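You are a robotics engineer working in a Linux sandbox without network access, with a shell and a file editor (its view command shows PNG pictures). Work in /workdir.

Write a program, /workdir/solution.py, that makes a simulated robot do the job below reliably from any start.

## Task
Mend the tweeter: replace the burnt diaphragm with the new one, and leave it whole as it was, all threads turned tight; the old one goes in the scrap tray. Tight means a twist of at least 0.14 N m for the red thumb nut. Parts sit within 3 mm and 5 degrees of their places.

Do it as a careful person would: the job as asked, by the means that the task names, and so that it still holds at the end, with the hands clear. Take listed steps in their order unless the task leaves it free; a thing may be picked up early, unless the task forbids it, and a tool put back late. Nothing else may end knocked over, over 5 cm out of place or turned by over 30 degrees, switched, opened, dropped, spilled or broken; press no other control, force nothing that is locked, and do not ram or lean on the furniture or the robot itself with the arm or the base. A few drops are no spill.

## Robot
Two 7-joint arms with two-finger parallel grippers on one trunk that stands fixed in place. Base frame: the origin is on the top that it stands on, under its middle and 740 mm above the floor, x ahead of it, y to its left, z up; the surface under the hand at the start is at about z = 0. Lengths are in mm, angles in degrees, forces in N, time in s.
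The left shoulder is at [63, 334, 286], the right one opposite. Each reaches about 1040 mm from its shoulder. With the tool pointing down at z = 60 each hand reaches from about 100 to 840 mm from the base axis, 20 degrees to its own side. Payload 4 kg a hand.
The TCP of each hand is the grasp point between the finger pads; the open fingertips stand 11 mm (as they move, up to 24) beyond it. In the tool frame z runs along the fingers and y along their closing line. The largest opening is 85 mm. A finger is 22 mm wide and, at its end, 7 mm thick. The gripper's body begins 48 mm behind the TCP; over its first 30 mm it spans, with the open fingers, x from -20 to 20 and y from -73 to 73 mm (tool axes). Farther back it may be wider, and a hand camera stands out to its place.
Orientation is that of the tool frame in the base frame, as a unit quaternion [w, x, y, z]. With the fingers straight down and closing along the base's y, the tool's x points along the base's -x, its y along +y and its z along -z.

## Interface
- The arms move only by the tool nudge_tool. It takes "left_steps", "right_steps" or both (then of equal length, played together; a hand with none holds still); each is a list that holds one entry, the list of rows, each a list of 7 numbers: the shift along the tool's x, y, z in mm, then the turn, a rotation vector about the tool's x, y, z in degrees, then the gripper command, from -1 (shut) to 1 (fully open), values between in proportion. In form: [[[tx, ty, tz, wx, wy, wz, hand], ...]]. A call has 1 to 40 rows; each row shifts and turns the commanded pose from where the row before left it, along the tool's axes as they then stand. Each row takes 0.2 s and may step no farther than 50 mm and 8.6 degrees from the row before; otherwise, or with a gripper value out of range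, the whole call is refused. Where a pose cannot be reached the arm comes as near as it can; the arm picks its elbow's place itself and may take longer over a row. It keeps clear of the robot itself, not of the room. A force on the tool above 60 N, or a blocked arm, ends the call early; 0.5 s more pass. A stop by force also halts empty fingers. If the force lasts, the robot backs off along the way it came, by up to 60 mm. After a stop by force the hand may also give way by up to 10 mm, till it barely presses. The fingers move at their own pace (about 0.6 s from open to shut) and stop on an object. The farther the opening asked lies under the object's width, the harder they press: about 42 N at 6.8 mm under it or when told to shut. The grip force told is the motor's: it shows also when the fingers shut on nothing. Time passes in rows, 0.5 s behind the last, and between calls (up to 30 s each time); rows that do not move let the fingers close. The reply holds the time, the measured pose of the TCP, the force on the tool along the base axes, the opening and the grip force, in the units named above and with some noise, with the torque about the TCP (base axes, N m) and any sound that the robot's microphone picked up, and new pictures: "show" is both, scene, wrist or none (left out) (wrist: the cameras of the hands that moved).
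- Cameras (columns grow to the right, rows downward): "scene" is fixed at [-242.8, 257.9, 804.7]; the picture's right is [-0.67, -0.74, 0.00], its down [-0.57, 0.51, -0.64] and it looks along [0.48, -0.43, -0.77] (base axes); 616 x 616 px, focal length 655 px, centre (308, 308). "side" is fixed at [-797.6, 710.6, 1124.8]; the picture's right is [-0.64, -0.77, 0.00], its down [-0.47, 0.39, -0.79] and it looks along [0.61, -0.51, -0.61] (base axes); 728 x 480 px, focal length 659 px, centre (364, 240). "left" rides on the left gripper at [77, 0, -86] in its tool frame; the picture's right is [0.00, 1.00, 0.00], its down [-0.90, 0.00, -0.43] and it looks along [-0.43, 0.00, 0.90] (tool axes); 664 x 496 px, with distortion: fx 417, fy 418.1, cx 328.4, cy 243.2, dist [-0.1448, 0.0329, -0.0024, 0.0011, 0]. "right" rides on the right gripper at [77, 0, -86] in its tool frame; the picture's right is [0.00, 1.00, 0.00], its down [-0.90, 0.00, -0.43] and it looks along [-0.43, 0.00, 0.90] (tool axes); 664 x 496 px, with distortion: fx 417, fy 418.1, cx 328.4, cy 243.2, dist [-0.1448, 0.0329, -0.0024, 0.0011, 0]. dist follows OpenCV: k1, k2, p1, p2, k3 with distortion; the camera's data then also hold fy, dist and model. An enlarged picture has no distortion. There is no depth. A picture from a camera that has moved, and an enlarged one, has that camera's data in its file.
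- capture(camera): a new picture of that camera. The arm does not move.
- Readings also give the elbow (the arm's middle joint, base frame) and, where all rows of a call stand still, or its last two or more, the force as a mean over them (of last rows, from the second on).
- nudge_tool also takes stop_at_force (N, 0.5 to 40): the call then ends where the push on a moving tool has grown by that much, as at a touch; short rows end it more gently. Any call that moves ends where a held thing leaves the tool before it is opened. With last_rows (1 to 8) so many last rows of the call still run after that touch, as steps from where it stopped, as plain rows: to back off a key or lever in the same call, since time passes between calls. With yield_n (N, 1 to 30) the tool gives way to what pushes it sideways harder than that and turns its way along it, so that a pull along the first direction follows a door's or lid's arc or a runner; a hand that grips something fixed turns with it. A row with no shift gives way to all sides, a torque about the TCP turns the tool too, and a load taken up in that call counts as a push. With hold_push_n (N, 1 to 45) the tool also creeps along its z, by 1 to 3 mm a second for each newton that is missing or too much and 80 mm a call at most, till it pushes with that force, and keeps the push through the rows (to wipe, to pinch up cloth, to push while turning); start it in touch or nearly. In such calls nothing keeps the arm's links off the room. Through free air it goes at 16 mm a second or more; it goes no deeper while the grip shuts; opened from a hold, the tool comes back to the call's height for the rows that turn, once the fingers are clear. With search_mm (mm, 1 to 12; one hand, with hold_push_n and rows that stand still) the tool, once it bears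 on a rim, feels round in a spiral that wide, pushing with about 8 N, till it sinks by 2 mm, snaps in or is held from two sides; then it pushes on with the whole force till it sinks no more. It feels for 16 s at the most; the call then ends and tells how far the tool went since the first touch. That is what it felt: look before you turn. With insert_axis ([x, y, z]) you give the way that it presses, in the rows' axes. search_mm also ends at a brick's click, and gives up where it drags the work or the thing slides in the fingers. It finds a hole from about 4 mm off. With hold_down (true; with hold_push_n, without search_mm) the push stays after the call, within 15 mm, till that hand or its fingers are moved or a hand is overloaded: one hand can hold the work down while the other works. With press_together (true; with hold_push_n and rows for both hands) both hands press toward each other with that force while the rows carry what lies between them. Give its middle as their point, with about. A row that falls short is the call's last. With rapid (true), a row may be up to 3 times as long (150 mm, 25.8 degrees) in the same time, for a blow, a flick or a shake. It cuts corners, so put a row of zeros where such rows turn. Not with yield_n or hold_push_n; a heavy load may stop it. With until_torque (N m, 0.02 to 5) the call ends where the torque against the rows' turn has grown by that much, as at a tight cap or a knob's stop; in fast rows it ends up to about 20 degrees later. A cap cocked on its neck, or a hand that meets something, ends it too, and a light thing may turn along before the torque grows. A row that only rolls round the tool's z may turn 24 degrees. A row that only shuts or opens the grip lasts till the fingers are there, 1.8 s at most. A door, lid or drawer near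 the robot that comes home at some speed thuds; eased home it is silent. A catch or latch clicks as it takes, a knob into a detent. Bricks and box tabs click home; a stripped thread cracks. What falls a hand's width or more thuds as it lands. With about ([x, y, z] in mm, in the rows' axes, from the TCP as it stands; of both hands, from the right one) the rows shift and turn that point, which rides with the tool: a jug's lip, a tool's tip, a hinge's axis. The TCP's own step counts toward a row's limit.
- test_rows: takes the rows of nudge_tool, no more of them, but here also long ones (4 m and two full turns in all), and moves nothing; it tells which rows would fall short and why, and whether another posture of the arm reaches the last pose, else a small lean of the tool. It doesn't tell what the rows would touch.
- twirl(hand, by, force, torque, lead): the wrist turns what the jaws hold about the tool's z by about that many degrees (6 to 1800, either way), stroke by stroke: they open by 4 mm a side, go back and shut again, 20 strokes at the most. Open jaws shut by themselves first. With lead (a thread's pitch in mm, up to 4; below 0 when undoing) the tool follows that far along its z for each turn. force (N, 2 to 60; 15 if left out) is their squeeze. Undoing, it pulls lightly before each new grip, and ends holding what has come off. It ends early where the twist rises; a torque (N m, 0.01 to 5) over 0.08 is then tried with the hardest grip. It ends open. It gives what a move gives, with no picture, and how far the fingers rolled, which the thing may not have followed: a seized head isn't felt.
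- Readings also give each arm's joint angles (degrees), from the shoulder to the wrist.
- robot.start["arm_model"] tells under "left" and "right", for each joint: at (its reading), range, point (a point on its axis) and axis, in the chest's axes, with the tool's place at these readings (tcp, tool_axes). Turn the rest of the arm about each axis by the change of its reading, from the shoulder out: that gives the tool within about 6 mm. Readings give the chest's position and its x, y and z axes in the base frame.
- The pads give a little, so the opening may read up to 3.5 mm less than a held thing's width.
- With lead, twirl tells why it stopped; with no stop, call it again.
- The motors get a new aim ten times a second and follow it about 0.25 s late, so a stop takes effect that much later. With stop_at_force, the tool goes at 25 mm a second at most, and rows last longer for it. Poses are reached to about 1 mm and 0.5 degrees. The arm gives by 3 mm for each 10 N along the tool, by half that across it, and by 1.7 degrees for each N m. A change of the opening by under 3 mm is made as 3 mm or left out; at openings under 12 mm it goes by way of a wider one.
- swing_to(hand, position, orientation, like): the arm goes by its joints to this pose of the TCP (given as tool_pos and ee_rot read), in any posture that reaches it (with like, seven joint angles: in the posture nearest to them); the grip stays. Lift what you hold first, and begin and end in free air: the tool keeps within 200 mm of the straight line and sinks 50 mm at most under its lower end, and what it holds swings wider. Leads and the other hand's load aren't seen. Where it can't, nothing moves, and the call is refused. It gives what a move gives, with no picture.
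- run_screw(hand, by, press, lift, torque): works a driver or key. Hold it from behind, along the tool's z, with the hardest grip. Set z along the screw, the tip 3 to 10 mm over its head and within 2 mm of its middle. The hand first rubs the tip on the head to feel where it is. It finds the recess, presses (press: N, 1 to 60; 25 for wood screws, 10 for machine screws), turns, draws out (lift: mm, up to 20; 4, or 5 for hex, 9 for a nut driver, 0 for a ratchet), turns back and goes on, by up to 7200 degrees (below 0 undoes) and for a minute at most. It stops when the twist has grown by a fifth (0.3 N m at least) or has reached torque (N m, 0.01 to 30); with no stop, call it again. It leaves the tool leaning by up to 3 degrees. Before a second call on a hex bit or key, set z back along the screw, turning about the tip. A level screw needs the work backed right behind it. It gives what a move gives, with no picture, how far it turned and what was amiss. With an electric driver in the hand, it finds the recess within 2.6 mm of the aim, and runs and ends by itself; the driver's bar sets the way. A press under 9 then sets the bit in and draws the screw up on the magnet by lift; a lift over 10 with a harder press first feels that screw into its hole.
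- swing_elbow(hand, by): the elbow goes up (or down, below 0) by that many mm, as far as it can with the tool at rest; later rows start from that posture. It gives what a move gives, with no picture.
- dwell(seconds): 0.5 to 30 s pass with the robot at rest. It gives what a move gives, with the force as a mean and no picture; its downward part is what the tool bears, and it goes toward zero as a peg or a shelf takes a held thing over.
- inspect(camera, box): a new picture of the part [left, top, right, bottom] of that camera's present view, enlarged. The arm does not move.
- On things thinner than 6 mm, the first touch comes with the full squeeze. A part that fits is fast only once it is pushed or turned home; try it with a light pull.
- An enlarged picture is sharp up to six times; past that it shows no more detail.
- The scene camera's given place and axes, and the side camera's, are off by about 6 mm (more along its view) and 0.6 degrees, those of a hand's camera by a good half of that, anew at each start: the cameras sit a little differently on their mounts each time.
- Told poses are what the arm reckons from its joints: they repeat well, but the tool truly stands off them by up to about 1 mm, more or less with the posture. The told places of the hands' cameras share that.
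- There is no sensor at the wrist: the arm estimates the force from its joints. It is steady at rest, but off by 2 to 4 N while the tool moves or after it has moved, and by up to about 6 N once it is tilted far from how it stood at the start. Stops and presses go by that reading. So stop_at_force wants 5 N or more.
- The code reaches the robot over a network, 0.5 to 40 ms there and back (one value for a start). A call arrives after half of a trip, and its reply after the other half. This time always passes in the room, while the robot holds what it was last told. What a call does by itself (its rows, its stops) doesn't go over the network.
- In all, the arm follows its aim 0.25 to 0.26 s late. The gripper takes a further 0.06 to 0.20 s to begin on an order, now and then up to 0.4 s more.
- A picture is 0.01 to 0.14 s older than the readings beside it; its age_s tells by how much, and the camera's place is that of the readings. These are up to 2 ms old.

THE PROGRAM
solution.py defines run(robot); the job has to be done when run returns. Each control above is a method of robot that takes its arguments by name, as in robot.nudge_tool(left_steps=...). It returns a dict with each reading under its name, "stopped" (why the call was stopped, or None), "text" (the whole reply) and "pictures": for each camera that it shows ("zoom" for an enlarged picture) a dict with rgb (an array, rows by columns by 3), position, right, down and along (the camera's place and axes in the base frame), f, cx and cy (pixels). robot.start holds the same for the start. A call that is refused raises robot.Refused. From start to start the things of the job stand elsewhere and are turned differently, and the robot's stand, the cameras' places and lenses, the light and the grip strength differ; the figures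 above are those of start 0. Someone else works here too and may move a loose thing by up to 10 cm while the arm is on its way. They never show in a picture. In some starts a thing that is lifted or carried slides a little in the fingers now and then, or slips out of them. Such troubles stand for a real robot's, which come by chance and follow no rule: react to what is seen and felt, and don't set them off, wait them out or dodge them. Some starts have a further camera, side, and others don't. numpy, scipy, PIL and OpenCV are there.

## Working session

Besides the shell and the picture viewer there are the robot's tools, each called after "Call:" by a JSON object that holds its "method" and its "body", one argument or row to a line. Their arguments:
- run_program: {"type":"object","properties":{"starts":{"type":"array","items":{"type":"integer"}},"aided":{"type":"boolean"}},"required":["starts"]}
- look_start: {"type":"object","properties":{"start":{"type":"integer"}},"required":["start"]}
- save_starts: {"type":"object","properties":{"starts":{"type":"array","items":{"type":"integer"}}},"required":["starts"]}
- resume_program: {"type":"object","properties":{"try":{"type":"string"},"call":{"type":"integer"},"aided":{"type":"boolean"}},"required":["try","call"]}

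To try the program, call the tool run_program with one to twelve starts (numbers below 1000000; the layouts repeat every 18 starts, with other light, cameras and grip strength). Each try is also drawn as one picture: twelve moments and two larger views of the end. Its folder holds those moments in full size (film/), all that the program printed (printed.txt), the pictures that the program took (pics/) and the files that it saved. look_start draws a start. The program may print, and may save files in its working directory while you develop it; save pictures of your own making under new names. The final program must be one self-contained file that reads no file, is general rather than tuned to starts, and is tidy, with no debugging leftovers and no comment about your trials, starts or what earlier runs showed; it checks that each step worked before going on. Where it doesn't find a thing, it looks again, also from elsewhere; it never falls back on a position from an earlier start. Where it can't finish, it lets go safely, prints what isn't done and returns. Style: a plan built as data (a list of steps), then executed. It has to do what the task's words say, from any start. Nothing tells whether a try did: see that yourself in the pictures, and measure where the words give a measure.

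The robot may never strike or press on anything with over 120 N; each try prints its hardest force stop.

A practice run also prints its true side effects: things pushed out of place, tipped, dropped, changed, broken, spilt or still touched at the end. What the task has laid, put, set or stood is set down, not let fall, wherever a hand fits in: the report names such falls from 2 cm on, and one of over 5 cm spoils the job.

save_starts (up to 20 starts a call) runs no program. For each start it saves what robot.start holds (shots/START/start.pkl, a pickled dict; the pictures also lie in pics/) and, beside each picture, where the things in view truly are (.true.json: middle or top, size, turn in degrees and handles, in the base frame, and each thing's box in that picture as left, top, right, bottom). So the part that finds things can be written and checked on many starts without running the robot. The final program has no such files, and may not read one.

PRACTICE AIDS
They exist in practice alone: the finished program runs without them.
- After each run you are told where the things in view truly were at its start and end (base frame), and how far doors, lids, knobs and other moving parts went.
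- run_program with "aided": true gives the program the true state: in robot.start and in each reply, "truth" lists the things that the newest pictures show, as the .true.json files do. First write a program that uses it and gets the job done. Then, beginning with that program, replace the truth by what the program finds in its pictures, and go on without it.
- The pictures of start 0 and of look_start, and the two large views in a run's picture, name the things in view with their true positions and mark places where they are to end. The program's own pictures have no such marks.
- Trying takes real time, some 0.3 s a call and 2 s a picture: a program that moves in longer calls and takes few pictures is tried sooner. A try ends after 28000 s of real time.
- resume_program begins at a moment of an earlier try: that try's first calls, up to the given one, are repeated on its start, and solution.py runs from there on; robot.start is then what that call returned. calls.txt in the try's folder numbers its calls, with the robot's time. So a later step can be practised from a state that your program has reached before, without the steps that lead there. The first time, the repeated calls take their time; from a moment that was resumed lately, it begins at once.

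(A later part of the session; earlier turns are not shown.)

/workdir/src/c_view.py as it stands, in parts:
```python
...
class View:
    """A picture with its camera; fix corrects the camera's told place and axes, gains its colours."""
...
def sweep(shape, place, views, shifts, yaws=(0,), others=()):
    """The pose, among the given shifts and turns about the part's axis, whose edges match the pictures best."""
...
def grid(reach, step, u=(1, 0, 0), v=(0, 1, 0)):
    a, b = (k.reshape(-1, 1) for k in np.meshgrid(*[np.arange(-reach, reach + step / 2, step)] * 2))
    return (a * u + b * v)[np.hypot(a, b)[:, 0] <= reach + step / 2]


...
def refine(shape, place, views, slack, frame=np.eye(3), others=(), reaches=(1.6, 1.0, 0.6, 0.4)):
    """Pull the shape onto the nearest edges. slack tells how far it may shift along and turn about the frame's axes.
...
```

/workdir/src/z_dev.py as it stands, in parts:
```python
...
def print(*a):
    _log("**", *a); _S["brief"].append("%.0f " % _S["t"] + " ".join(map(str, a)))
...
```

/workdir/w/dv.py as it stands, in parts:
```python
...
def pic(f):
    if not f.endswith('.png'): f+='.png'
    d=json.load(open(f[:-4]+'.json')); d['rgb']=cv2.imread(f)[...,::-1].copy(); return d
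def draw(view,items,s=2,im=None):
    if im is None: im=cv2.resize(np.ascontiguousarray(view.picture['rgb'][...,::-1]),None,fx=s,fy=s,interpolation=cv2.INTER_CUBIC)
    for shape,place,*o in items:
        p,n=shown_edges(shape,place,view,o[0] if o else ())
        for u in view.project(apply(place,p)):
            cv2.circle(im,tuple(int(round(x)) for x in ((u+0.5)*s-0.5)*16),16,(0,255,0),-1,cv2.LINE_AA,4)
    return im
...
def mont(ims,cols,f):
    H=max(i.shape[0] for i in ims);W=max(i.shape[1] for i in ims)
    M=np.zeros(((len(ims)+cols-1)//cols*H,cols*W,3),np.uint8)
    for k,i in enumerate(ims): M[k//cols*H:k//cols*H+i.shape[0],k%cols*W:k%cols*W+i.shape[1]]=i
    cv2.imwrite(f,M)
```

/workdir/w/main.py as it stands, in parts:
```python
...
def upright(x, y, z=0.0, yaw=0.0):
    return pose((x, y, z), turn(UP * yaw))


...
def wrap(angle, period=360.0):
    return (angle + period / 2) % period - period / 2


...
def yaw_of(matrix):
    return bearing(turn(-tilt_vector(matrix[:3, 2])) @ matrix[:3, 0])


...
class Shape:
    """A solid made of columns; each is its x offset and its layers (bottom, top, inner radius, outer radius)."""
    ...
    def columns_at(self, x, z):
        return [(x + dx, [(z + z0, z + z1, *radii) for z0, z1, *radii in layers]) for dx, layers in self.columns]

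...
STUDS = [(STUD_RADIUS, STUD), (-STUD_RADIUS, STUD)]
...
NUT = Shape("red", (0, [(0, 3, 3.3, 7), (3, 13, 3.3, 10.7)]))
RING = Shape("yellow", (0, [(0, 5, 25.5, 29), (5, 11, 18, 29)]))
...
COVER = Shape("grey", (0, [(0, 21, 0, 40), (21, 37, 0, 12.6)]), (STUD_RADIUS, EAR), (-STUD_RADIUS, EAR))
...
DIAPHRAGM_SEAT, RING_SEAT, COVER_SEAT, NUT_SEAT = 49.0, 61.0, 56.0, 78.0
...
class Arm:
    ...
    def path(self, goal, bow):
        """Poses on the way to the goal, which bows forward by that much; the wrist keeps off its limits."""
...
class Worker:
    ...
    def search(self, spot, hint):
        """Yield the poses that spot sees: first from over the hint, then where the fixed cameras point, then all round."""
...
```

```bash
cd /workdir; cat w/lg; cat w/st.py; ls runs | tail -20; ls runs/011* | head -30; cat w/dv.py
```

```text
#!/bin/bash
# lg RUN t0 t1 [all]
awk -v a=$2 -v b=$3 '$1>=a && $1<=b' /workdir/runs/$1/log.txt | if [ -z "$4" ]; then grep -v "    nudge\|    pic\|    test"; else grep -v "    pic"; fi | sed 's/  */ /g; s/, /,/g; s/ q \[[^]]*\]//' | cut -c1-${W:-170}
import re,glob,sys,collections,numpy as np
run=sys.argv[1]
M=collections.defaultdict(list)
for f in sorted(glob.glob(f'/workdir/runs/{run}_*/log.txt')):
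    L=open(f).read().split('\n'); ctx=None; prev=[]
    for i,l in enumerate(L):
        m=re.search(r' >(\w+)',l)
        if m: ctx=m.group(1); 
        if ' grip [' in l: 
            ctx='line_up'; a=eval(re.search(r'grip (\[.*?\])',l).group(1)); b=eval(re.search(r'grip (\[.*?\])',g0).group(1)); d=np.subtract(a,b)
            M['slide'].append((f.split('/')[3][4:],l.split()[0],d.round(1).tolist(),re.search(r'lean (\S+)',l).group(1))) if np.linalg.norm(d)>1.7 else None
        if '>check_grip' in l: g0=l
        m=re.search(r'(refine|lying) (\w+) .*match (\S+)',l)
        if m: M[(ctx,m.group(1)[0],m.group(2))].append(float(m.group(3)))
        m=re.search(r'nudge . \d+ (\[.*?\]) F (\[.*?\])',l)
        if m: prev.append((eval(m.group(1))[2],eval(m.group(2))[2]))
        m=re.search(r'pull (\w+)',l)
        if m:
            k=-1 if m.group(1)=='True' else -2
            M['pull'+m.group(1)].append((round(prev[k][0]-prev[k-1][0],1),prev[k][1]))
for k,v in M.items():
    if k=='slide': print(k,*v,sep='\n  ')
    elif isinstance(k,str): print(k,'rise',np.percentile([a for a,b in v],(0,10,50,90,100)).round(1),'F',np.percentile([b for a,b in v],(0,10,50,90,100)).round(1))
    else: print(*k,len(v),np.percentile(v,(0,10,50,100)).round(2))
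006_start1
007_start1
008_start1
009_start0
009_start1
009_start17
010_start0
010_start1
011_start18
011_start20
011_start21
011_start22
011_start23
011_start25
011_start26
011_start27
011_start29
011_start30
011_start31
011_start33
runs/011_start18:
calls.txt
film
film.png
log.txt
map.png
pics
printed.txt
solution.py

runs/011_start20:
calls.txt
film
film.png
log.txt
map.png
pics
printed.txt
solution.py

runs/011_start21:
calls.txt
film
film.png
log.txt
map.png
pics
printed.txt
solution.py

import sys,json,glob,os,pickle
import numpy as np,cv2
np.set_printoptions(precision=2,suppress=True,linewidth=200)
src=''.join(open(f).read() for f in sorted(glob.glob('/workdir/src/[a-y]_*.py')))
open('/workdir/w/main.py','w').write(src)
sys.path.insert(0,'/workdir/w')
from main import *
def pic(f):
    if not f.endswith('.png'): f+='.png'
    d=json.load(open(f[:-4]+'.json')); d['rgb']=cv2.imread(f)[...,::-1].copy(); return d
def draw(view,items,s=2,im=None):
    if im is None: im=cv2.resize(np.ascontiguousarray(view.picture['rgb'][...,::-1]),None,fx=s,fy=s,interpolation=cv2.INTER_CUBIC)
    for shape,place,*o in items:
        p,n=shown_edges(shape,place,view,o[0] if o else ())
        for u in view.project(apply(place,p)):
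            cv2.circle(im,tuple(int(round(x)) for x in ((u+0.5)*s-0.5)*16),16,(0,255,0),-1,cv2.LINE_AA,4)
    return im
def crop(im,view,P,r,s=2,out=600):
    u=(view.project(P)+.5)*s; h=r*view.scale(P)*s
    M=np.array([[out/2/h,0,out/2-u[0]*out/2/h],[0,out/2/h,out/2-u[1]*out/2/h]])
    return cv2.warpAffine(im,M,(out,out),flags=cv2.INTER_CUBIC)
def mont(ims,cols,f):
    H=max(i.shape[0] for i in ims);W=max(i.shape[1] for i in ims)
    M=np.zeros(((len(ims)+cols-1)//cols*H,cols*W,3),np.uint8)
    for k,i in enumerate(ims): M[k//cols*H:k//cols*H+i.shape[0],k%cols*W:k%cols*W+i.shape[1]]=i
    cv2.imwrite(f,M)
```

```bash
cd /workdir; grep -h "lying" runs/011*/log.txt | cut -c1-190; grep -h -B1 -A3 ">examine cover" runs/011*25*/log.txt | cut -c1-220 | head -40
```

```text
 337.9 #186   lying OLD_DIAPHRAGM from [207. 142.  12.] [204.34, 140.92, 3.88] yaw 0.0 tilt 0.1 match 0.86
 397.5 #221   lying NEW_DIAPHRAGM from [ 213. -371.    8.] [212.03, -371.22, 7.36] yaw -0.3 tilt 0.6 match 0.68
 338.7 #184   lying NEW_DIAPHRAGM from [636. -44.   8.] [634.8, -46.17, 7.14] yaw -0.1 tilt 0.0 match 0.94
 327.4 #184   lying NEW_DIAPHRAGM from [ 570. -104.    8.] [567.31, -105.09, 7.41] yaw 0.1 tilt 0.2 match 0.94
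 338.8 #184   lying NEW_DIAPHRAGM from [ 309. -389.    8.] [308.86, -390.08, 8.02] yaw 0.6 tilt 0.9 match 0.95
 335.5 #184   lying NEW_DIAPHRAGM from [663. -23.   8.] [660.62, -27.11, 5.86] yaw 0.3 tilt 12.9 match 0.89
 448.3 #277   lying COVER from [ 450. -194.    8.] [450.45, -200.02, 0.08] yaw -74.1 tilt 1.3 match 0.53
 345.1 #216   lying COVER from [ 291. -302.    8.] [292.48, -308.21, -3.97] yaw -41.1 tilt 3.8 match 0.09
 418.9 #288   lying COVER from [ 291. -302.    8.] [292.41, -308.77, -3.04] yaw -41.3 tilt 3.7 match 0.09
 331.9 #184   lying NEW_DIAPHRAGM from [ 318. -263.    8.] [313.7, -265.29, 4.43] yaw 0.7 tilt 12.4 match 0.92
 600.5 #338   lying NUT from [150.  37.   8.] [148.34, 37.35, -0.29] yaw -0.3 tilt 3.4 match 0.77
 354.5 #186   lying OLD_DIAPHRAGM from [204. 163.  12.] [201.52, 161.65, 3.53] yaw 0.2 tilt 0.6 match 0.87
 378.4 #198   lying NEW_DIAPHRAGM from [ 240. -302.    8.] [239.23, -301.9, 7.39] yaw -0.1 tilt 0.1 match 0.91
 333.9 #184   lying NEW_DIAPHRAGM from [600. -68.   8.] [601.03, -71.92, 5.71] yaw 0.3 tilt 16.6 match 0.89
 296.0 #154   lying COVER from [333.  13.   8.] [329.99, 8.82, 0.08] yaw 40.4 tilt 0.3 match 0.63
 362.7 #193   lying NEW_DIAPHRAGM from [ 237. -380.    8.] [236.82, -380.8, 7.81] yaw 0.5 tilt 0.7 match 0.93
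 352.0 #184   lying NEW_DIAPHRAGM from [ 720. -146.    8.] [717.55, -148.68, 7.93] yaw 0.3 tilt 0.2 match 0.86
 329.7 #184   lying NEW_DIAPHRAGM from [615. -17.   8.] [616.48, -19.31, 5.07] yaw -1.1 tilt 13.6 match 0.93
 486.0 #301   lying NUT from [468.  -2.   8.] [459.0, 1.0, 10.0] yaw 0.0 tilt 0.0 match 0.00
 495.4 #307   lying NUT from [465.  -8.  86.] [459.39, -11.35, 83.08] yaw -0.1 tilt 1.2 match 0.97
 518.6 #327   lying NUT from [465.  -8.  86.] [458.32, -9.88, 82.97] yaw 0.0 tilt 1.6 match 0.88
 544.0 #347   lying NUT from [468.  -2.   8.] [465.0, -11.0, -2.0] yaw 0.0 tilt 0.0 match 0.00
 553.5 #353   lying NUT from [462.  -5.  86.] [457.42, -8.72, 83.45] yaw -0.0 tilt 1.3 match 0.98
 579.1 #373   lying NUT from [468.  -2.   8.] [465.0, -11.0, -2.0] yaw 0.0 tilt 0.0 match 0.00
 588.7 #379   lying NUT from [462.  -5.  86.] [457.75, -8.65, 83.05] yaw -0.0 tilt 2.0 match 0.94
 612.9 #399   lying NUT from [465.   1.  58.] [457.12, -8.44, 82.76] yaw -0.0 tilt 0.4 match 0.97
 311.0 #158   calib [-1.02, -1.65, -12.69, -0.04, -0.41, -0.03] [174.78, -148.71, 0.0] yaw 99.7 tilt 0.0 miss 2.5
 311.0 #158  >examine cover [173.4, -149.67, 88.4] yaw 99.8 tilt 0.3
 311.0 #159     test right hand would fall short: row 5, 6, 7, 8, 9, 10 (row 5: joint 4 at its end (1 is at the shoulder); short by 19.0 mm and 2.0 degrees; no clear posture reaches
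 311.0 #160     test right hand would fall short: row 12, 13, 14, 15, 16 (row 12: joint 4 at its end (1 is at the shoulder); short by 4.0 mm and 0.0 degrees; no clear posture reache
 311.0 #161     test right hand would fall short: row 21, 22, 23, 24 (row 21: joint 4 at its end (1 is at the shoulder); short by 7.0 mm and 1.0 degrees; no clear posture reaches th
--
 330.2 #190     swing l 0 [331.7, 202.9, 379.5] F [0.4, 2.3, 0.9] g 84.7 0.1 q [12, -2, -12, 95, 0, 87, 1]  
 330.2 #190  >examine cover [173.4, -149.67, 88.4] yaw 99.8 tilt 0.3
 330.2 #191     test left hand would fall short: row 26, 27, 28, 29 (row 26: the arm would meet the robot's body; short by 22.0 mm and 5.0 degrees; no clear posture reaches the last
 330.2 #192     test left hand would fall short: row 32, 33, 34, 35, 36 (row 32: the arm would meet the robot's body; short by 6.0 mm and 1.0 degrees; no clear posture reaches the l
 330.2 #193     test left hand would fall short: row 21, 22, 23 (row 21: the arm would meet the robot's body; short by 25.0 mm and 6.0 degrees; no clear posture reaches the last pos
--
 336.7 #210   spot_part [('0.68', [264.0, -275.0, 66.0], 0), ('0.67', [231.0, -278.0, 66.0], 0), ('0.58', [87.0, -305.0, 66.0], 0)]
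 336.7 #210  >examine cover [173.4, -149.67, 88.4] yaw 99.8 tilt 0.3
 341.1 #212     nudge l 16 [286.5, -292.1, 95.4] F [-0.6, 1.3, -0.9] g 84.7 0.1 q [61, 62, -25, 47, 23, 74, -11]  
 341.1 #212   approach left [ 286.4 -292.2   95. ] twist 0 lean 0
 341.1 #213     pic inspect {'camera': 'left', 'box': [20, 0, 622, 451]}
--
 384.2 #230   calib [-0.98, -1.33, -12.55, -0.03, -0.37, -0.03] [174.68, -149.24, 0.0] yaw 99.7 tilt 0.0 miss 2.3
 384.2 #230  >examine cover [173.4, -149.67, 88.4] yaw 99.8 tilt 0.3
 384.2 #231     test right hand would fall short: row 12, 13, 14, 15, 16, 17, 18, 19, 20, 21 (row 12: joint 4 at its end (1 is at the shoulder); short by 9.0 mm and 4.0 degrees; no 
 384.2 #232     test right hand would fall short: row 16, 17, 18, 19, 20, 21 (row 16: the arm would meet the robot's body; short by 6.0 mm and 2.0 degrees; no clear posture reaches 
 384.2 #233     test right hand would fall short: row 21, 22, 23, 24 (row 21: the arm would meet the robot's body; short by 10.0 mm and 2.0 degrees; no clear posture reaches the las
--
 403.6 #262     swing l 0 [331.4, 203.5, 379.9] F [0.5, 1.5, 1.6] g 84.7 0.1 q [10, -2, -14, 95, 0, 87, 1]  
 403.6 #262  >examine cover [173.4, -149.67, 88.4] yaw 99.8 tilt 0.3
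 403.6 #263     test left hand would fall short: row 26, 27, 28, 29 (row 26: the arm would meet the robot's body; short by 21.0 mm and 5.0 degrees; no clear posture reaches the last
 403.6 #264     test left hand would fall short: row 32, 33, 34, 35, 36 (row 32: the arm would meet the robot's body; short by 4.0 mm and 1.0 degrees; no clear posture reaches the l
 403.6 #265     test left hand would fall short: row 21, 22, 23 (row 21: the arm would meet the robot's body; short by 23.0 mm and 5.0 degrees; no clear posture reaches the last pos
--
 410.4 #282   spot_part [('0.67', [264.0, -275.0, 66.0], 0), ('0.67', [231.0, -278.0, 66.0], 0), ('0.57', [87.0, -305.0, 66.0], 0)]
 410.4 #282  >examine cover [173.4, -149.67, 88.4] yaw 99.8 tilt 0.3
 414.7 #284     nudge l 16 [286.4, -292.2, 94.8] F [1.7, 2.2, 1.6] g 84.7 0.0 q [61, 62, -27, 47, 24, 75, -11]  
 414.7 #284   approach left [ 286.4 -292.2   95. ] twist 0 lean 0
 414.7 #285     pic inspect {'camera': 'left', 'box': [19, 0, 623, 452]}
--
 464.5 #302   calib [-0.76, -1.8, -12.58, -0.08, -0.43, -0.03] [174.85, -148.8, 0.0] yaw 99.8 tilt 0.0 miss 2.4
 464.5 #302  >examine cover [173.4, -149.67, 88.4] yaw 99.8 tilt 0.3
 464.5 #303     test right hand would fall short: row 11, 12, 13, 14, 15, 16, 17, 18, 19, 20, 21 (row 11: joint 4 at its end (1 is at the shoulder); short by 11.0 mm and 4.0 degrees
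 464.5 #304     test right hand would fall short: row 16, 17, 18, 19, 20, 21 (row 16: joint 4 at its end (1 is at the shoulder); short by 11.0 mm and 3.0 degrees; no clear posture r
```

```bash
cd /workdir; for d in runs/011_*; do echo "== $d"; grep "TRUE" $d/log.txt | awk '{k=$4" "$5" "$6; a[k]=$0} END{for(k in a) print a[k]}' | sed 's/  */ /g' | grep -iv "burnt\|nut" | cut -d' ' -f5- | cut -c1-110 | sort | awk '{k=$1" "$2; a[k]=$0} END{for(k in a) print a[k]}' | sort; done 2>&1 | head -70; cat runs/011_start30/printed.txt | tail -30
```

```text
== runs/011_start18
clamp ring [286.0, -9.0, 6.0] -56.0 0 [0.0, 11.0]
new diaphragm [303.0, 65.0, 10.0] -43.0 0 [0.0, 19.0]
tweeter cover [322.0, -163.0, 19.0] -152.0 0 [0.0, 38.0]
tweeter magnet [172.0, -103.0, 43.0] -114.0 0 [0.0, 86.0]
== runs/011_start20
clamp ring [421.0, -104.0, 115.0] -64.0 0 [110.0, 121.0]
new diaphragm [635.0, -45.0, 18.0] 85.0 0 [8.0, 27.0]
tweeter cover [484.0, -179.0, 19.0] -70.0 0 [0.0, 38.0]
tweeter magnet [397.0, -60.0, 43.0] -59.0 0 [0.0, 86.0]
== runs/011_start21
clamp ring [410.0, -186.0, 68.0] 15.0 0 [62.0, 73.0]
new diaphragm [568.0, -106.0, 18.0] -143.0 0 [8.0, 27.0]
tweeter cover [511.0, -298.0, 19.0] -86.0 0 [0.0, 38.0]
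tweeter magnet [410.0, -187.0, 43.0] 8.0 0 [0.0, 86.0]
== runs/011_start22
clamp ring [241.0, -225.0, 6.0] -72.0 0 [0.0, 11.0]
new diaphragm [357.0, -163.0, 10.0] -100.0 0 [0.0, 19.0]
tweeter cover [339.0, -45.0, 19.0] 37.0 0 [0.0, 38.0]
tweeter magnet [212.0, -113.0, 43.0] -36.0 0 [0.0, 86.0]
== runs/011_start23
clamp ring [472.0, -109.0, 115.0] -65.0 0 [109.0, 121.0]
new diaphragm [660.0, -24.0, 15.0] 118.0 14 [-2.0, 31.0]
tweeter cover [519.0, -197.0, 19.0] -73.0 0 [0.0, 38.0]
tweeter magnet [457.0, -64.0, 43.0] -73.0 0 [0.0, 86.0]
== runs/011_start25
tweeter cover [173.0, -150.0, 75.0] -81.0 0 [56.0, 94.0]
== runs/011_start26
clamp ring [295.0, -36.0, 6.0] -57.0 0 [0.0, 11.0]
new diaphragm [316.0, -264.0, 14.0] -95.0 12 [-3.0, 30.0]
tweeter cover [314.0, -126.0, 19.0] -151.0 0 [0.0, 38.0]
tweeter magnet [171.0, -95.0, 43.0] -112.0 0 [0.0, 86.0]
== runs/011_start27
clamp ring [348.0, -18.0, 6.0] -51.0 0 [0.0, 11.0]
new diaphragm [239.0, -302.0, 18.0] 110.0 0 [8.0, 27.0]
tweeter cover [330.0, 81.0, 19.0] -133.0 0 [0.0, 38.0]
tweeter magnet [197.0, -15.0, 43.0] -97.0 0 [0.0, 86.0]
== runs/011_start29
clamp ring [545.0, -113.0, 6.0] -163.0 0 [0.0, 11.0]
new diaphragm [598.0, -71.0, 16.0] 10.0 17 [-3.0, 35.0]
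tweeter cover [501.0, -223.0, 19.0] -77.0 0 [0.0, 38.0]
tweeter magnet [429.0, -95.0, 43.0] -59.0 0 [0.0, 86.0]
== runs/011_start30
clamp ring [339.0, -208.0, 6.0] -68.0 0 [0.0, 11.0]
new diaphragm [339.0, -82.0, 10.0] 10.0 0 [0.0, 19.0]
tweeter cover [332.0, 7.0, 19.0] -140.0 0 [0.0, 38.0]
tweeter magnet [235.0, -159.0, 43.0] -104.0 0 [0.0, 86.0]
== runs/011_start31
clamp ring [480.0, -47.0, 68.0] 31.0 0 [62.0, 73.0]
new diaphragm [716.0, -148.0, 18.0] 58.0 0 [8.0, 27.0]
tweeter cover [519.0, -188.0, 19.0] -73.0 0 [0.0, 38.0]
tweeter magnet [480.0, -46.0, 43.0] 31.0 0 [0.0, 86.0]
== runs/011_start33
clamp ring [457.0, -169.0, 6.0] 22.0 0 [0.0, 11.0]
new diaphragm [614.0, -20.0, 15.0] -167.0 13 [-3.0, 32.0]
tweeter cover [538.0, -124.0, 19.0] -67.0 0 [0.0, 38.0]
tweeter magnet [419.0, -40.0, 43.0] 37.0 0 [0.0, 86.0]
408     land 1.28
440     land 0.78
477     land 29.29
491     land 28.99
504     land 29.19
517     land 28.79
530     land 29.49
531   the cover doesn't go into its seat
584     land 29.31
597     land 29.07
610     land 28.57
623     land 28.16
637     land 28.46
638   the cover doesn't go into its seat
689     land 28.79
703     land 29.72
716     land 29.51
728     land 28.91
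742     land 29.00
743   the cover doesn't go into its seat
796     land 0.11
829     land 0.69
978     land 0.39
1114 The tweeter is mended.
sim 1114 wall 2037 cpu 127 calls 656
```

```bash
cd /workdir; python3 - <<'E'
import json,glob
f=sorted(glob.glob('shots/0/pics/*scene.true.json')+glob.glob('shots/0/*scene.true.json')+glob.glob('pics/*scene.true.json'))[0]
d=json.load(open(f)); print(f)
for t in (d if isinstance(d,list) else d.get('things',d)): print(json.dumps(t)[:260])
E
ls runs/011_start30/pics | head; ls runs/011_start30/pics | wc -l
```

```text
shots/0/pics/000_scene.true.json
{"name": "tweeter magnet", "centre": [172.0, -103.0, 43.0], "size": [122.0, 122.0, 86.0], "yaw": -114.0, "tilt": 0, "foot_top_z": [0.0, 86.0], "box": [264, 319, 350, 407]}
{"name": "new diaphragm", "centre": [213.0, -371.0, 18.0], "size": [50.0, 50.0, 19.0], "yaw": -137.0, "tilt": 0, "foot_top_z": [8.0, 27.0], "box": [397, 249, 428, 277]}
{"name": "tweeter cover", "centre": [172.0, -103.0, 75.0], "size": [119.0, 80.0, 38.0], "yaw": -114.0, "tilt": 0, "foot_top_z": [56.0, 94.0], "box": [265, 320, 348, 375]}
{"name": "red thumb nut", "centre": [153.0, -147.0, 85.0], "size": [22.0, 22.0, 13.0], "yaw": -114.0, "tilt": 0, "foot_top_z": [78.0, 91.0], "box": [332, 322, 349, 338]}
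{"name": "red thumb nut", "centre": [192.0, -58.0, 85.0], "size": [22.0, 22.0, 13.0], "yaw": -114.0, "tilt": 0, "foot_top_z": [78.0, 91.0], "box": [264, 339, 280, 356]}
{"name": "scrap tray", "top": [205.0, 139.0, 4.0], "size": [140.0, 110.0], "yaw": -117.0}
{"name": "tweeter leaflet", "centre": [476.0, -6.0, 133.0], "size": [420.0, 193.0, 265.0], "yaw": -78.0, "tilt": 0, "foot_top_z": [0.0, 265.0], "box": [0, 77, 265, 412]}
{"name": "spares board", "centre": [230.0, -302.0, 4.0], "size": [140.0, 140.0, 8.0], "yaw": -80.0, "tilt": 0, "foot_top_z": [0.0, 8.0], "box": [317, 242, 433, 331]}
{"name": "teal t-shirt", "centre": [381.0, -582.0, 48.0], "corners": [[233.0, -517.0, 11.0], [280.0, -666.0, 6.0], [456.0, -645.0, 65.0], [452.0, -491.0, 7.0]], "top_z": 148.0, "own_corners": [[373.0, -488.0, 7.0], [400.0, -592.0, 6.0], [252.0, -501.0, 16.0], 
000_left.json
000_left.png
000_right.json
000_right.png
000_scene.json
000_scene.png
000_side.json
000_side.png
001_scene.json
001_scene.png
212
```

```bash
cd /workdir; ls runs/011_start30/pics | tail -8; grep -c "    pic" runs/011_start30/log.txt; W=200 w/lg 011_start30 462 492 all | head -50; W=200 w/lg 011_start30 780 797; cat w/t10.py | head -40
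```

```text
706_zoom.json
706_zoom.png
709_left.json
709_left.png
710_left.json
710_left.png
713_left.json
713_left.png
102
 464.6 #269 nudge l 13 [233.7,-157.2,182.3] F [0.4,-1.6,-0.9] g 25.6 27.2 
 464.6 #269 approach left [ 234.1 -157.5 107. ] twist 57 lean 0
 466.9 #271 nudge l 7 [174.9,-143.5,179.1] F [-0.2,-1.4,-0.3] g 25.6 27.0 
 466.9 #271 approach left [ 175.8 -143.6 179. ] twist 63 lean 0
 466.9 #271 >check_grip [0.7,0.0,51.0] yaw -90.1 tilt 0.1 at [175.59,-143.56,128.1] yaw 76.4 tilt 0.1
 466.9 #272 refine COVER [175.53,-143.18,128.1] yaw 76.4 tilt 0.1 match 0.72
 466.9 #272 grip [0.55,-0.35,51.0] yaw -90.0 tilt 0.1 lean -0.1 at [175.53,-143.18,128.1] yaw 76.4 tilt 0.1
 466.9 #272 TRUE tweeter cover [176.0,-144.0,147.0] -104.0 0 [128.0,166.0]
 466.9 #273 refine mate [235.42,-157.99,-0.0] yaw 75.0 tilt 0.0 match 0.71
 466.9 #273 line_up [234.85,-158.2,107.01] az -15.1
 466.9 #273 TRUE tweeter magnet [234.0,-159.0,43.0] -104.0 0 [0.0,86.0]
 466.9 #273 TRUE tweeter cover [176.0,-144.0,147.0] -104.0 0 [128.0,166.0]
 471.5 #274 nudge l 3 [234.0,-157.7,178.6] F [-1.2,-3.0,-1.3] g 25.6 27.2 
 473.6 #275 nudge l 8 [234.7,-158.4,149.3] F [-1.4,-2.6,-0.2] g 25.6 26.7 
 474.5 #276 nudge l 2 [235.6,-158.2,144.5] F [-0.5,-2.6,0.1] g 25.6 27.4 
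 475.2 #277 nudge l 1 [234.0,-158.3,141.8] F [-0.7,-1.1,-0.3] g 25.6 27.2 
 475.9 #278 nudge l 1 [235.7,-158.0,138.4] F [-1.0,-2.2,0.2] g 25.6 27.2 
 477.3 #279 nudge l 18 [235.4,-158.0,136.3] F [-0.9,-3.0,-0.2] g 25.6 26.9 TOUCH 
 477.3 #279 lower 29.29
 477.3 #279 ** land 29.29
 478.2 #280 nudge l 2 [235.4,-158.3,145.8] F [-1.1,-1.0,-1.4] g 25.6 27.4 
 480.4 #282 nudge l 7 [175.5,-143.2,179.0] F [-0.1,-1.5,-0.8] g 25.6 27.2 
 480.4 #282 approach left [ 176.5 -144.3 179. ] twist 61 lean 0
 480.4 #282 >check_grip [0.55,-0.35,51.0] yaw -90.0 tilt 0.1 at [176.22,-143.01,128.0] yaw 75.1 tilt 0.2
 480.4 #283 refine COVER [176.04,-142.73,128.0] yaw 75.3 tilt 0.2 match 0.66
 480.4 #283 grip [0.29,-0.58,51.0] yaw -90.3 tilt 0.1 lean -0.1 at [176.04,-142.73,128.0] yaw 75.3 tilt 0.2
 480.4 #283 TRUE tweeter cover [176.0,-144.0,147.0] -105.0 1 [127.0,167.0]
 480.4 #284 refine mate [235.46,-157.71,-0.01] yaw 75.0 tilt 0.0 match 0.72
 480.4 #284 line_up [235.06,-158.2,107.01] az -15.3
 480.4 #284 TRUE tweeter magnet [234.0,-159.0,43.0] -104.0 0 [0.0,86.0]
 480.4 #284 TRUE tweeter cover [177.0,-144.0,147.0] -105.0 1 [128.0,167.0]
 484.8 #285 nudge l 3 [235.4,-158.3,178.8] F [-1.2,-2.8,0.0] g 25.6 26.4 
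 486.9 #286 nudge l 8 [236.1,-158.2,149.0] F [0.5,-1.7,-0.7] g 25.6 27.7 
 487.9 #287 nudge l 2 [235.7,-158.1,145.4] F [-1.6,-1.9,-1.4] g 25.6 26.9 
 488.6 #288 nudge l 1 [236.3,-158.6,141.2] F [-0.2,-1.5,-1.9] g 25.6 26.5 
 489.3 #289 nudge l 1 [236.0,-158.8,138.8] F [-1.3,-2.0,-1.4] g 25.6 27.2 
 490.7 #290 nudge l 18 [235.8,-158.9,136.0] F [-0.9,-2.4,-0.6] g 25.6 27.2 TOUCH 
 490.7 #290 lower 28.99
 490.7 #290 ** land 28.99
 491.6 #291 nudge l 2 [236.2,-158.5,144.7] F [-0.5,-1.5,-0.2] g 25.6 26.5 
 780.6 #509 approach left [ 236. -158.4 108.1] twist 55 lean 0
 782.9 #511 approach left [ 178.1 -143. 180. ] twist 61 lean 0
 782.9 #511 >check_grip [-0.73,0.0,52.0] yaw -90.4 tilt 0.1 at [177.8,-143.61,128.4] yaw 75.3 tilt 0.1
 782.9 #512 refine COVER [178.4,-143.17,128.41] yaw 75.0 tilt 0.1 match 0.70
 782.9 #512 grip [-0.26,-0.58,51.99] yaw -90.0 tilt 0.1 lean -0.1 at [178.4,-143.17,128.41] yaw 75.0 tilt 0.1
 782.9 #512 TRUE tweeter cover [179.0,-144.0,148.0] -105.0 0 [128.0,167.0]
 782.9 #513 refine mate [235.32,-157.68,-0.0] yaw 75.0 tilt 0.0 match 0.73
 782.9 #513 line_up [235.51,-158.33,107.99] az -15.0
 782.9 #513 TRUE tweeter magnet [234.0,-159.0,43.0] -104.0 0 [0.0,86.0]
 782.9 #513 TRUE tweeter cover [179.0,-144.0,148.0] -105.0 0 [129.0,167.0]
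 795.7 #519 lower 0.11
 795.7 #519 ** land 0.11
 795.7 #519 let_go cover [234.21,-157.57,56.12] yaw 75.0 tilt 0.1
import sys,time; sys.path.insert(0,'w')
from dv import *
for s in range(18):
    d={}
    for f in glob.glob(f'shots/{s}/pics/*.true.json'):
        j=json.load(open(f))
        for t in (j if isinstance(j,list) else j.get('things',j.get('truth'))): d[t['name']]=np.array(t.get('centre',t.get('top',t.get('middle'))))
    o=[]
    for f in glob.glob(f'shots/{s}/pics/*s[ci]*e.png'):
        p=pic(f); v=View(p,gains=white_balance(p))
        for k,r in (('tweeter magnet',spot_tweeter(v)),('scrap tray',spot_tray(v)),('new diaphragm',spot_part(v,NEW_DIAPHRAGM,0))):
            o.append(' '.join('%.2f/%-3.0f'%(sc,np.linalg.norm(q[:2,3]-d[k][:2])) for sc,q in r[:2]).ljust(18))
    print('%2d'%s,'|'.join(o))
```

```bash
cd /workdir; cat > w/t11.py <<'E'
import sys,re; sys.path.insert(0,'w')
from dv import *
V={'ring+studs':Shape("any", *RING.columns_at(0, RING_SEAT), *STUDS),'studs':Shape('any',*STUDS),
   'plate+studs':Shape('any',(0,[(50,55.5,0,60)]),*STUDS),'magnet':Shape('any',(0,[(8,50,0,61),(50,55.5,0,60)]),*STUDS)}
ims=[]
for d in sorted(glob.glob('runs/011_*')):
    L=open(d+'/log.txt').read().split('\n'); cal=[l for l in L if ' calib ' in l][3]
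    fix=np.array(eval(re.search(r'calib (\[.*?\])',cal).group(1))); m=re.search(r'\] (\[.*?\]) yaw (\S+)',cal); T0=upright(*eval(m.group(1)),float(m.group(2)))
    last=None;n=0
    for i,l in enumerate(L):
        if 'refine COVER' in l: last='cover'
        elif re.search('refine (NUT|RING|NEW)',l): last=None
        if ' grip [' in l: m=re.search(r'at (\[.*?\]) yaw (\S+)',l); C=upright(*eval(m.group(1)),float(m.group(2)))
        if 'refine mate' in l and last=='cover' and n<3:
            n+=1
            k=int(l.split()[1][1:]); v=View(pic(f'{d}/pics/{k:03d}_zoom'),fix)
            m=re.search(r'mate (\[.*?\]) yaw (\S+)',l); T=upright(*eval(m.group(1)),float(m.group(2)))
            true=[x for x in L[i:i+4] if 'TRUE tweeter magnet' in x][0]; true=np.array(eval(re.search(r'(\[.*?\])',true).group(1)))[:2]
            o=[]
            for name,sh in V.items():
                others=[(COVER,C)]+([] if name[0]=='r' else [(RING,T@upright(0,0,RING_SEAT))])
                p=sweep(sh,T,[v],grid(8,.5),np.arange(-6,7),others); p,mt=refine(sh,p,[v],(3,3,.1,0,0,3),others=others)
                o.append('%s %5.1f %.2f'%((p[:2,3]-true).round(1),wrap(yaw_of(p)-yaw_of(T0)),mt))
                if name=='plate+studs' and n==1 and len(ims)<4: ims.append(cv2.resize(draw(v,[(sh,p,others)],1),(664,496)))
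            print(d[-2:],k,(T0[:2,3]-true).round(1),' | '.join(x.ljust(24) for x in o))
mont(ims,2,'w/o.png')
E
python3 w/t11.py
```

```text
Traceback (most recent call last):
  File "/workdir/w/t11.py", line 16, in <module>
    k=int(l.split()[1][1:]); v=View(pic(f'{d}/pics/{k:03d}_zoom'),fix)
                                    ~~~^^^^^^^^^^^^^^^^^^^^^^^^^^
  File "/workdir/w/dv.py", line 10, in pic
    d=json.load(open(f[:-4]+'.json')); d['rgb']=cv2.imread(f)[...,::-1].copy(); return d
                ~~~~^^^^^^^^^^^^^^^^
FileNotFoundError: [Errno 2] No such file or directory: 'runs/011_start18/pics/307_zoom.json'
```

View /workdir/w/o.png

```text
The path /workdir/w/o.png does not exist. Please provide a valid path.
```

```bash
cd /workdir; ls runs/011_start18/pics | grep json | tr '\n' ' '; echo; grep "    pic" runs/011_start18/log.txt | awk '{printf "%s:%s ", $2,$4}'; echo; sed -n 1,12p runs/011_start18/calls.txt | cut -c1-150; grep -n inspect runs/011_start18/calls.txt | head -3 | cut -c1-150
```

```text
000_left.json 000_right.json 000_scene.json 000_side.json 001_scene.json 002_side.json 011_left.json 014_left.json 015_zoom.json 016_left.json 020_zoom.json 021_left.json 025_zoom.json 026_left.json 029_zoom.json 030_left.json 032_scene.json 033_side.json 037_left.json 038_scene.json 039_side.json 043_left.json 046_zoom.json 110_zoom.json 167_zoom.json 181_zoom.json 195_zoom.json 203_left.json 210_zoom.json 215_left.json 219_zoom.json 222_zoom.json 225_left.json 229_left.json 239_right.json 240_zoom.json 241_right.json 244_zoom.json 245_right.json 248_zoom.json 249_right.json 252_zoom.json 253_right.json 257_zoom.json 260_zoom.json 263_zoom.json 283_zoom.json 293_zoom.json 294_zoom.json 305_zoom.json 309_zoom.json 312_zoom.json 321_zoom.json 322_zoom.json 334_zoom.json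 337_zoom.json 340_zoom.json 349_zoom.json 350_zoom.json 362_zoom.json 365_zoom.json 368_zoom.json 380_zoom.json 381_zoom.json 428_zoom.json 431_zoom.json 434_zoom.json 445_zoom.json 446_zoom.json 498_zoom.json 501_zoom.json 504_left.json 505_left.json 509_left.json 
#1:capture #2:capture #9:capture #12:capture #13:inspect #14:capture #17:inspect #18:capture #21:inspect #22:capture #25:inspect #26:capture #27:capture #28:capture #31:capture #32:capture #33:capture #36:capture #39:inspect #87:inspect #135:inspect #148:inspect #161:inspect #168:capture #175:inspect #180:capture #183:inspect #186:inspect #189:capture #192:capture #201:capture #202:inspect #203:capture #206:inspect #207:capture #210:inspect #211:capture #214:inspect #215:capture #218:inspect #221:inspect #224:inspect #243:inspect #252:inspect #253:inspect #264:inspect #267:inspect #270:inspect #279:inspect #280:inspect #291:inspect #294:inspect #297:inspect #306:inspect #307:inspect #318:inspect #321:inspect #324:inspect #335:inspect #336:inspect #379:inspect #382:inspect #385:inspect #396:inspect #397:inspect #444:inspect #447:inspect #450:capture #451:capture #454:capture 
1 0.1 s capture
2 0.1 s capture
3 1.2 s nudge_tool
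4 9.7 s swing_to
5 10.5 s nudge_tool
6 18.3 s swing_to
7 18.3 s test_rows
8 21.6 s nudge_tool
9 21.7 s capture
10 21.8 s test_rows
11 22.6 s nudge_tool
12 22.6 s capture
13:13 22.7 s inspect
17:17 26.1 s inspect
21:21 29.2 s inspect
```

```bash
cd /workdir; cat >> w/dv.py <<'E'
def picmap(d):
    fs=sorted(f[:-5] for f in glob.glob(d+'/pics/*.json') if not f.endswith('.true.json') and '/000_' not in f)
    fs.sort(key=lambda f:int(f.split('/')[-1].split('_')[0]))
    ks=[int(l.split()[1][1:]) for l in open(d+'/log.txt') if '    pic' in l]
    return dict(zip(ks,fs))
E
sed -i "s|pic(f'{d}/pics/{k:03d}_zoom')|pic(picmap(d)[k])|" w/t11.py; python3 w/t11.py
```

```text
18 307 [-0.4  1.1] [-0.7  1. ]  -0.1 0.85   | [-0.6  1.2]  -0.0 0.84   | [-0.6  1.2]  -0.0 0.76   | [-0.6  1.2]  -0.0 0.76  
20 251 [-0.7 -1.6] [ 0.4 -1.4]  -1.2 0.77   | [-0.2 -1.5]  -0.5 0.87   | [-0.2 -1.5]  -0.5 0.79   | [-0.2 -1.5]  -0.5 0.79  
21 251 [-0.1  0.2] [-0.1 -0.3]   0.0 0.92   | [-0.1 -0.3]   0.1 0.89   | [-0.2 -0.3]   0.1 0.83   | [-0.2 -0.3]   0.1 0.83  
22 264 [-0.2 -0.2] [-0.6 -0.8]  -0.6 0.77   | [-0.1 -0.6]   0.1 0.90   | [-0.1 -0.6]   0.2 0.89   | [-0.1 -0.6]   0.2 0.89  
23 290 [ 0.1 -0.3] [ 0.7 -1.7]  -0.4 0.71   | [-0.3 -1.1]   0.9 0.69   | [ 0.3 -1. ]   0.1 0.83   | [ 0.3 -1. ]   0.1 0.83  Traceback (most recent call last):
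  File "/workdir/w/t11.py", line 18, in <module>
    true=[x for x in L[i:i+4] if 'TRUE tweeter magnet' in x][0]; true=np.array(eval(re.search(r'(\[.*?\])',true).group(1)))[:2]
         ~~~~~~~~~~~~~~~~~~~~~~~~~~~~~~~~~~~~~~~~~~~~~~~~~~~^^^
IndexError: list index out of range
```

View /workdir/w/o.png

```text
The path /workdir/w/o.png does not exist. Please provide a valid path.
```

```bash
cd /workdir; sed -i "s|true=\[x for x in L\[i:i+4\] if|true=[x for x in L[i::-1] if|" w/t11.py; python3 w/t11.py
```

```text
18 307 [-0.4  1.1] [-0.7  1. ]  -0.1 0.85   | [-0.6  1.2]  -0.0 0.84   | [-0.6  1.2]  -0.0 0.76   | [-0.6  1.2]  -0.0 0.76  
20 251 [-0.7 -1.6] [ 0.4 -1.4]  -1.2 0.77   | [-0.2 -1.5]  -0.5 0.87   | [-0.2 -1.5]  -0.5 0.79   | [-0.2 -1.5]  -0.5 0.79  
21 251 [-0.1  0.2] [-0.1 -0.3]   0.0 0.92   | [-0.1 -0.3]   0.1 0.89   | [-0.2 -0.3]   0.1 0.83   | [-0.2 -0.3]   0.1 0.83  
22 264 [-0.2 -0.2] [-0.6 -0.8]  -0.6 0.77   | [-0.1 -0.6]   0.1 0.90   | [-0.1 -0.6]   0.2 0.89   | [-0.1 -0.6]   0.2 0.89  
23 290 [ 0.1 -0.3] [ 0.7 -1.7]  -0.4 0.71   | [-0.3 -1.1]   0.9 0.69   | [ 0.3 -1. ]   0.1 0.83   | [ 0.3 -1. ]   0.1 0.83  Traceback (most recent call last):
  File "/workdir/w/t11.py", line 18, in <module>
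    true=[x for x in L[i::-1] if 'TRUE tweeter magnet' in x][0]; true=np.array(eval(re.search(r'(\[.*?\])',true).group(1)))[:2]
         ~~~~~~~~~~~~~~~~~~~~~~~~~~~~~~~~~~~~~~~~~~~~~~~~~~~^^^
IndexError: list index out of range
```

View /workdir/w/o.png

```text
The path /workdir/w/o.png does not exist. Please provide a valid path.
```

```bash
cd /workdir; sed -i "s|for d in sorted(glob.glob('runs/011_\*')):|for d in sorted(set(glob.glob('runs/011_*'))-{'runs/011_start25'}):|" w/t11.py; python3 w/t11.py | tail -n +6
```

```text
26 251 [-0.6  0. ] [-0.   0.6]   0.0 0.70   | [-0.   0.6]   0.0 0.88   | [-0.1  0.6]   0.0 0.82   | [-0.1  0.6]   0.0 0.82  
27 276 [-0.6  0.5] [-0.9  0.8]   0.0 0.63   | [-0.9  0.9]   0.0 0.89   | [-0.9  0.9]   0.0 0.83   | [-0.9  0.9]   0.0 0.83  
29 331 [ 0.7 -0.2] [ 1.8 -0.3]  -0.8 0.75   | [ 1.2 -0.3]  -0.1 0.87   | [ 1.2 -0.3]  -0.1 0.81   | [ 1.2 -0.3]  -0.1 0.81  
30 273 [0.2 1.3] [1.4 1. ]  -1.7 0.71     | [-0.   1.4]   0.0 0.89   | [-0.   1.4]   0.0 0.78   | [-0.   1.4]   0.0 0.78  
30 284 [0.2 1.3] [1.5 1.3]  -1.7 0.72     | [0.  1.6]   0.0 0.88     | [0.  1.6]   0.0 0.77     | [0.  1.6]   0.0 0.77    
30 295 [0.2 1.3] [1.5 1.2]  -1.7 0.71     | [0.1 1.5]   0.0 0.89     | [0.1 1.5]   0.0 0.78     | [0.1 1.5]   0.0 0.78    
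31 251 [1.2 0. ] [1.2 0.1]   0.6 0.83     | [1.3 0.2]   0.5 0.88     | [1.3 0.2]   0.5 0.79     | [1.3 0.2]   0.5 0.79    
33 251 [-0.8  0.5] [-0.3  0.3]  -0.8 0.78   | [-0.6  0.8]  -0.3 0.86   | [-0.6  0.7]  -0.2 0.82   | [-0.6  0.7]  -0.2 0.82  
```

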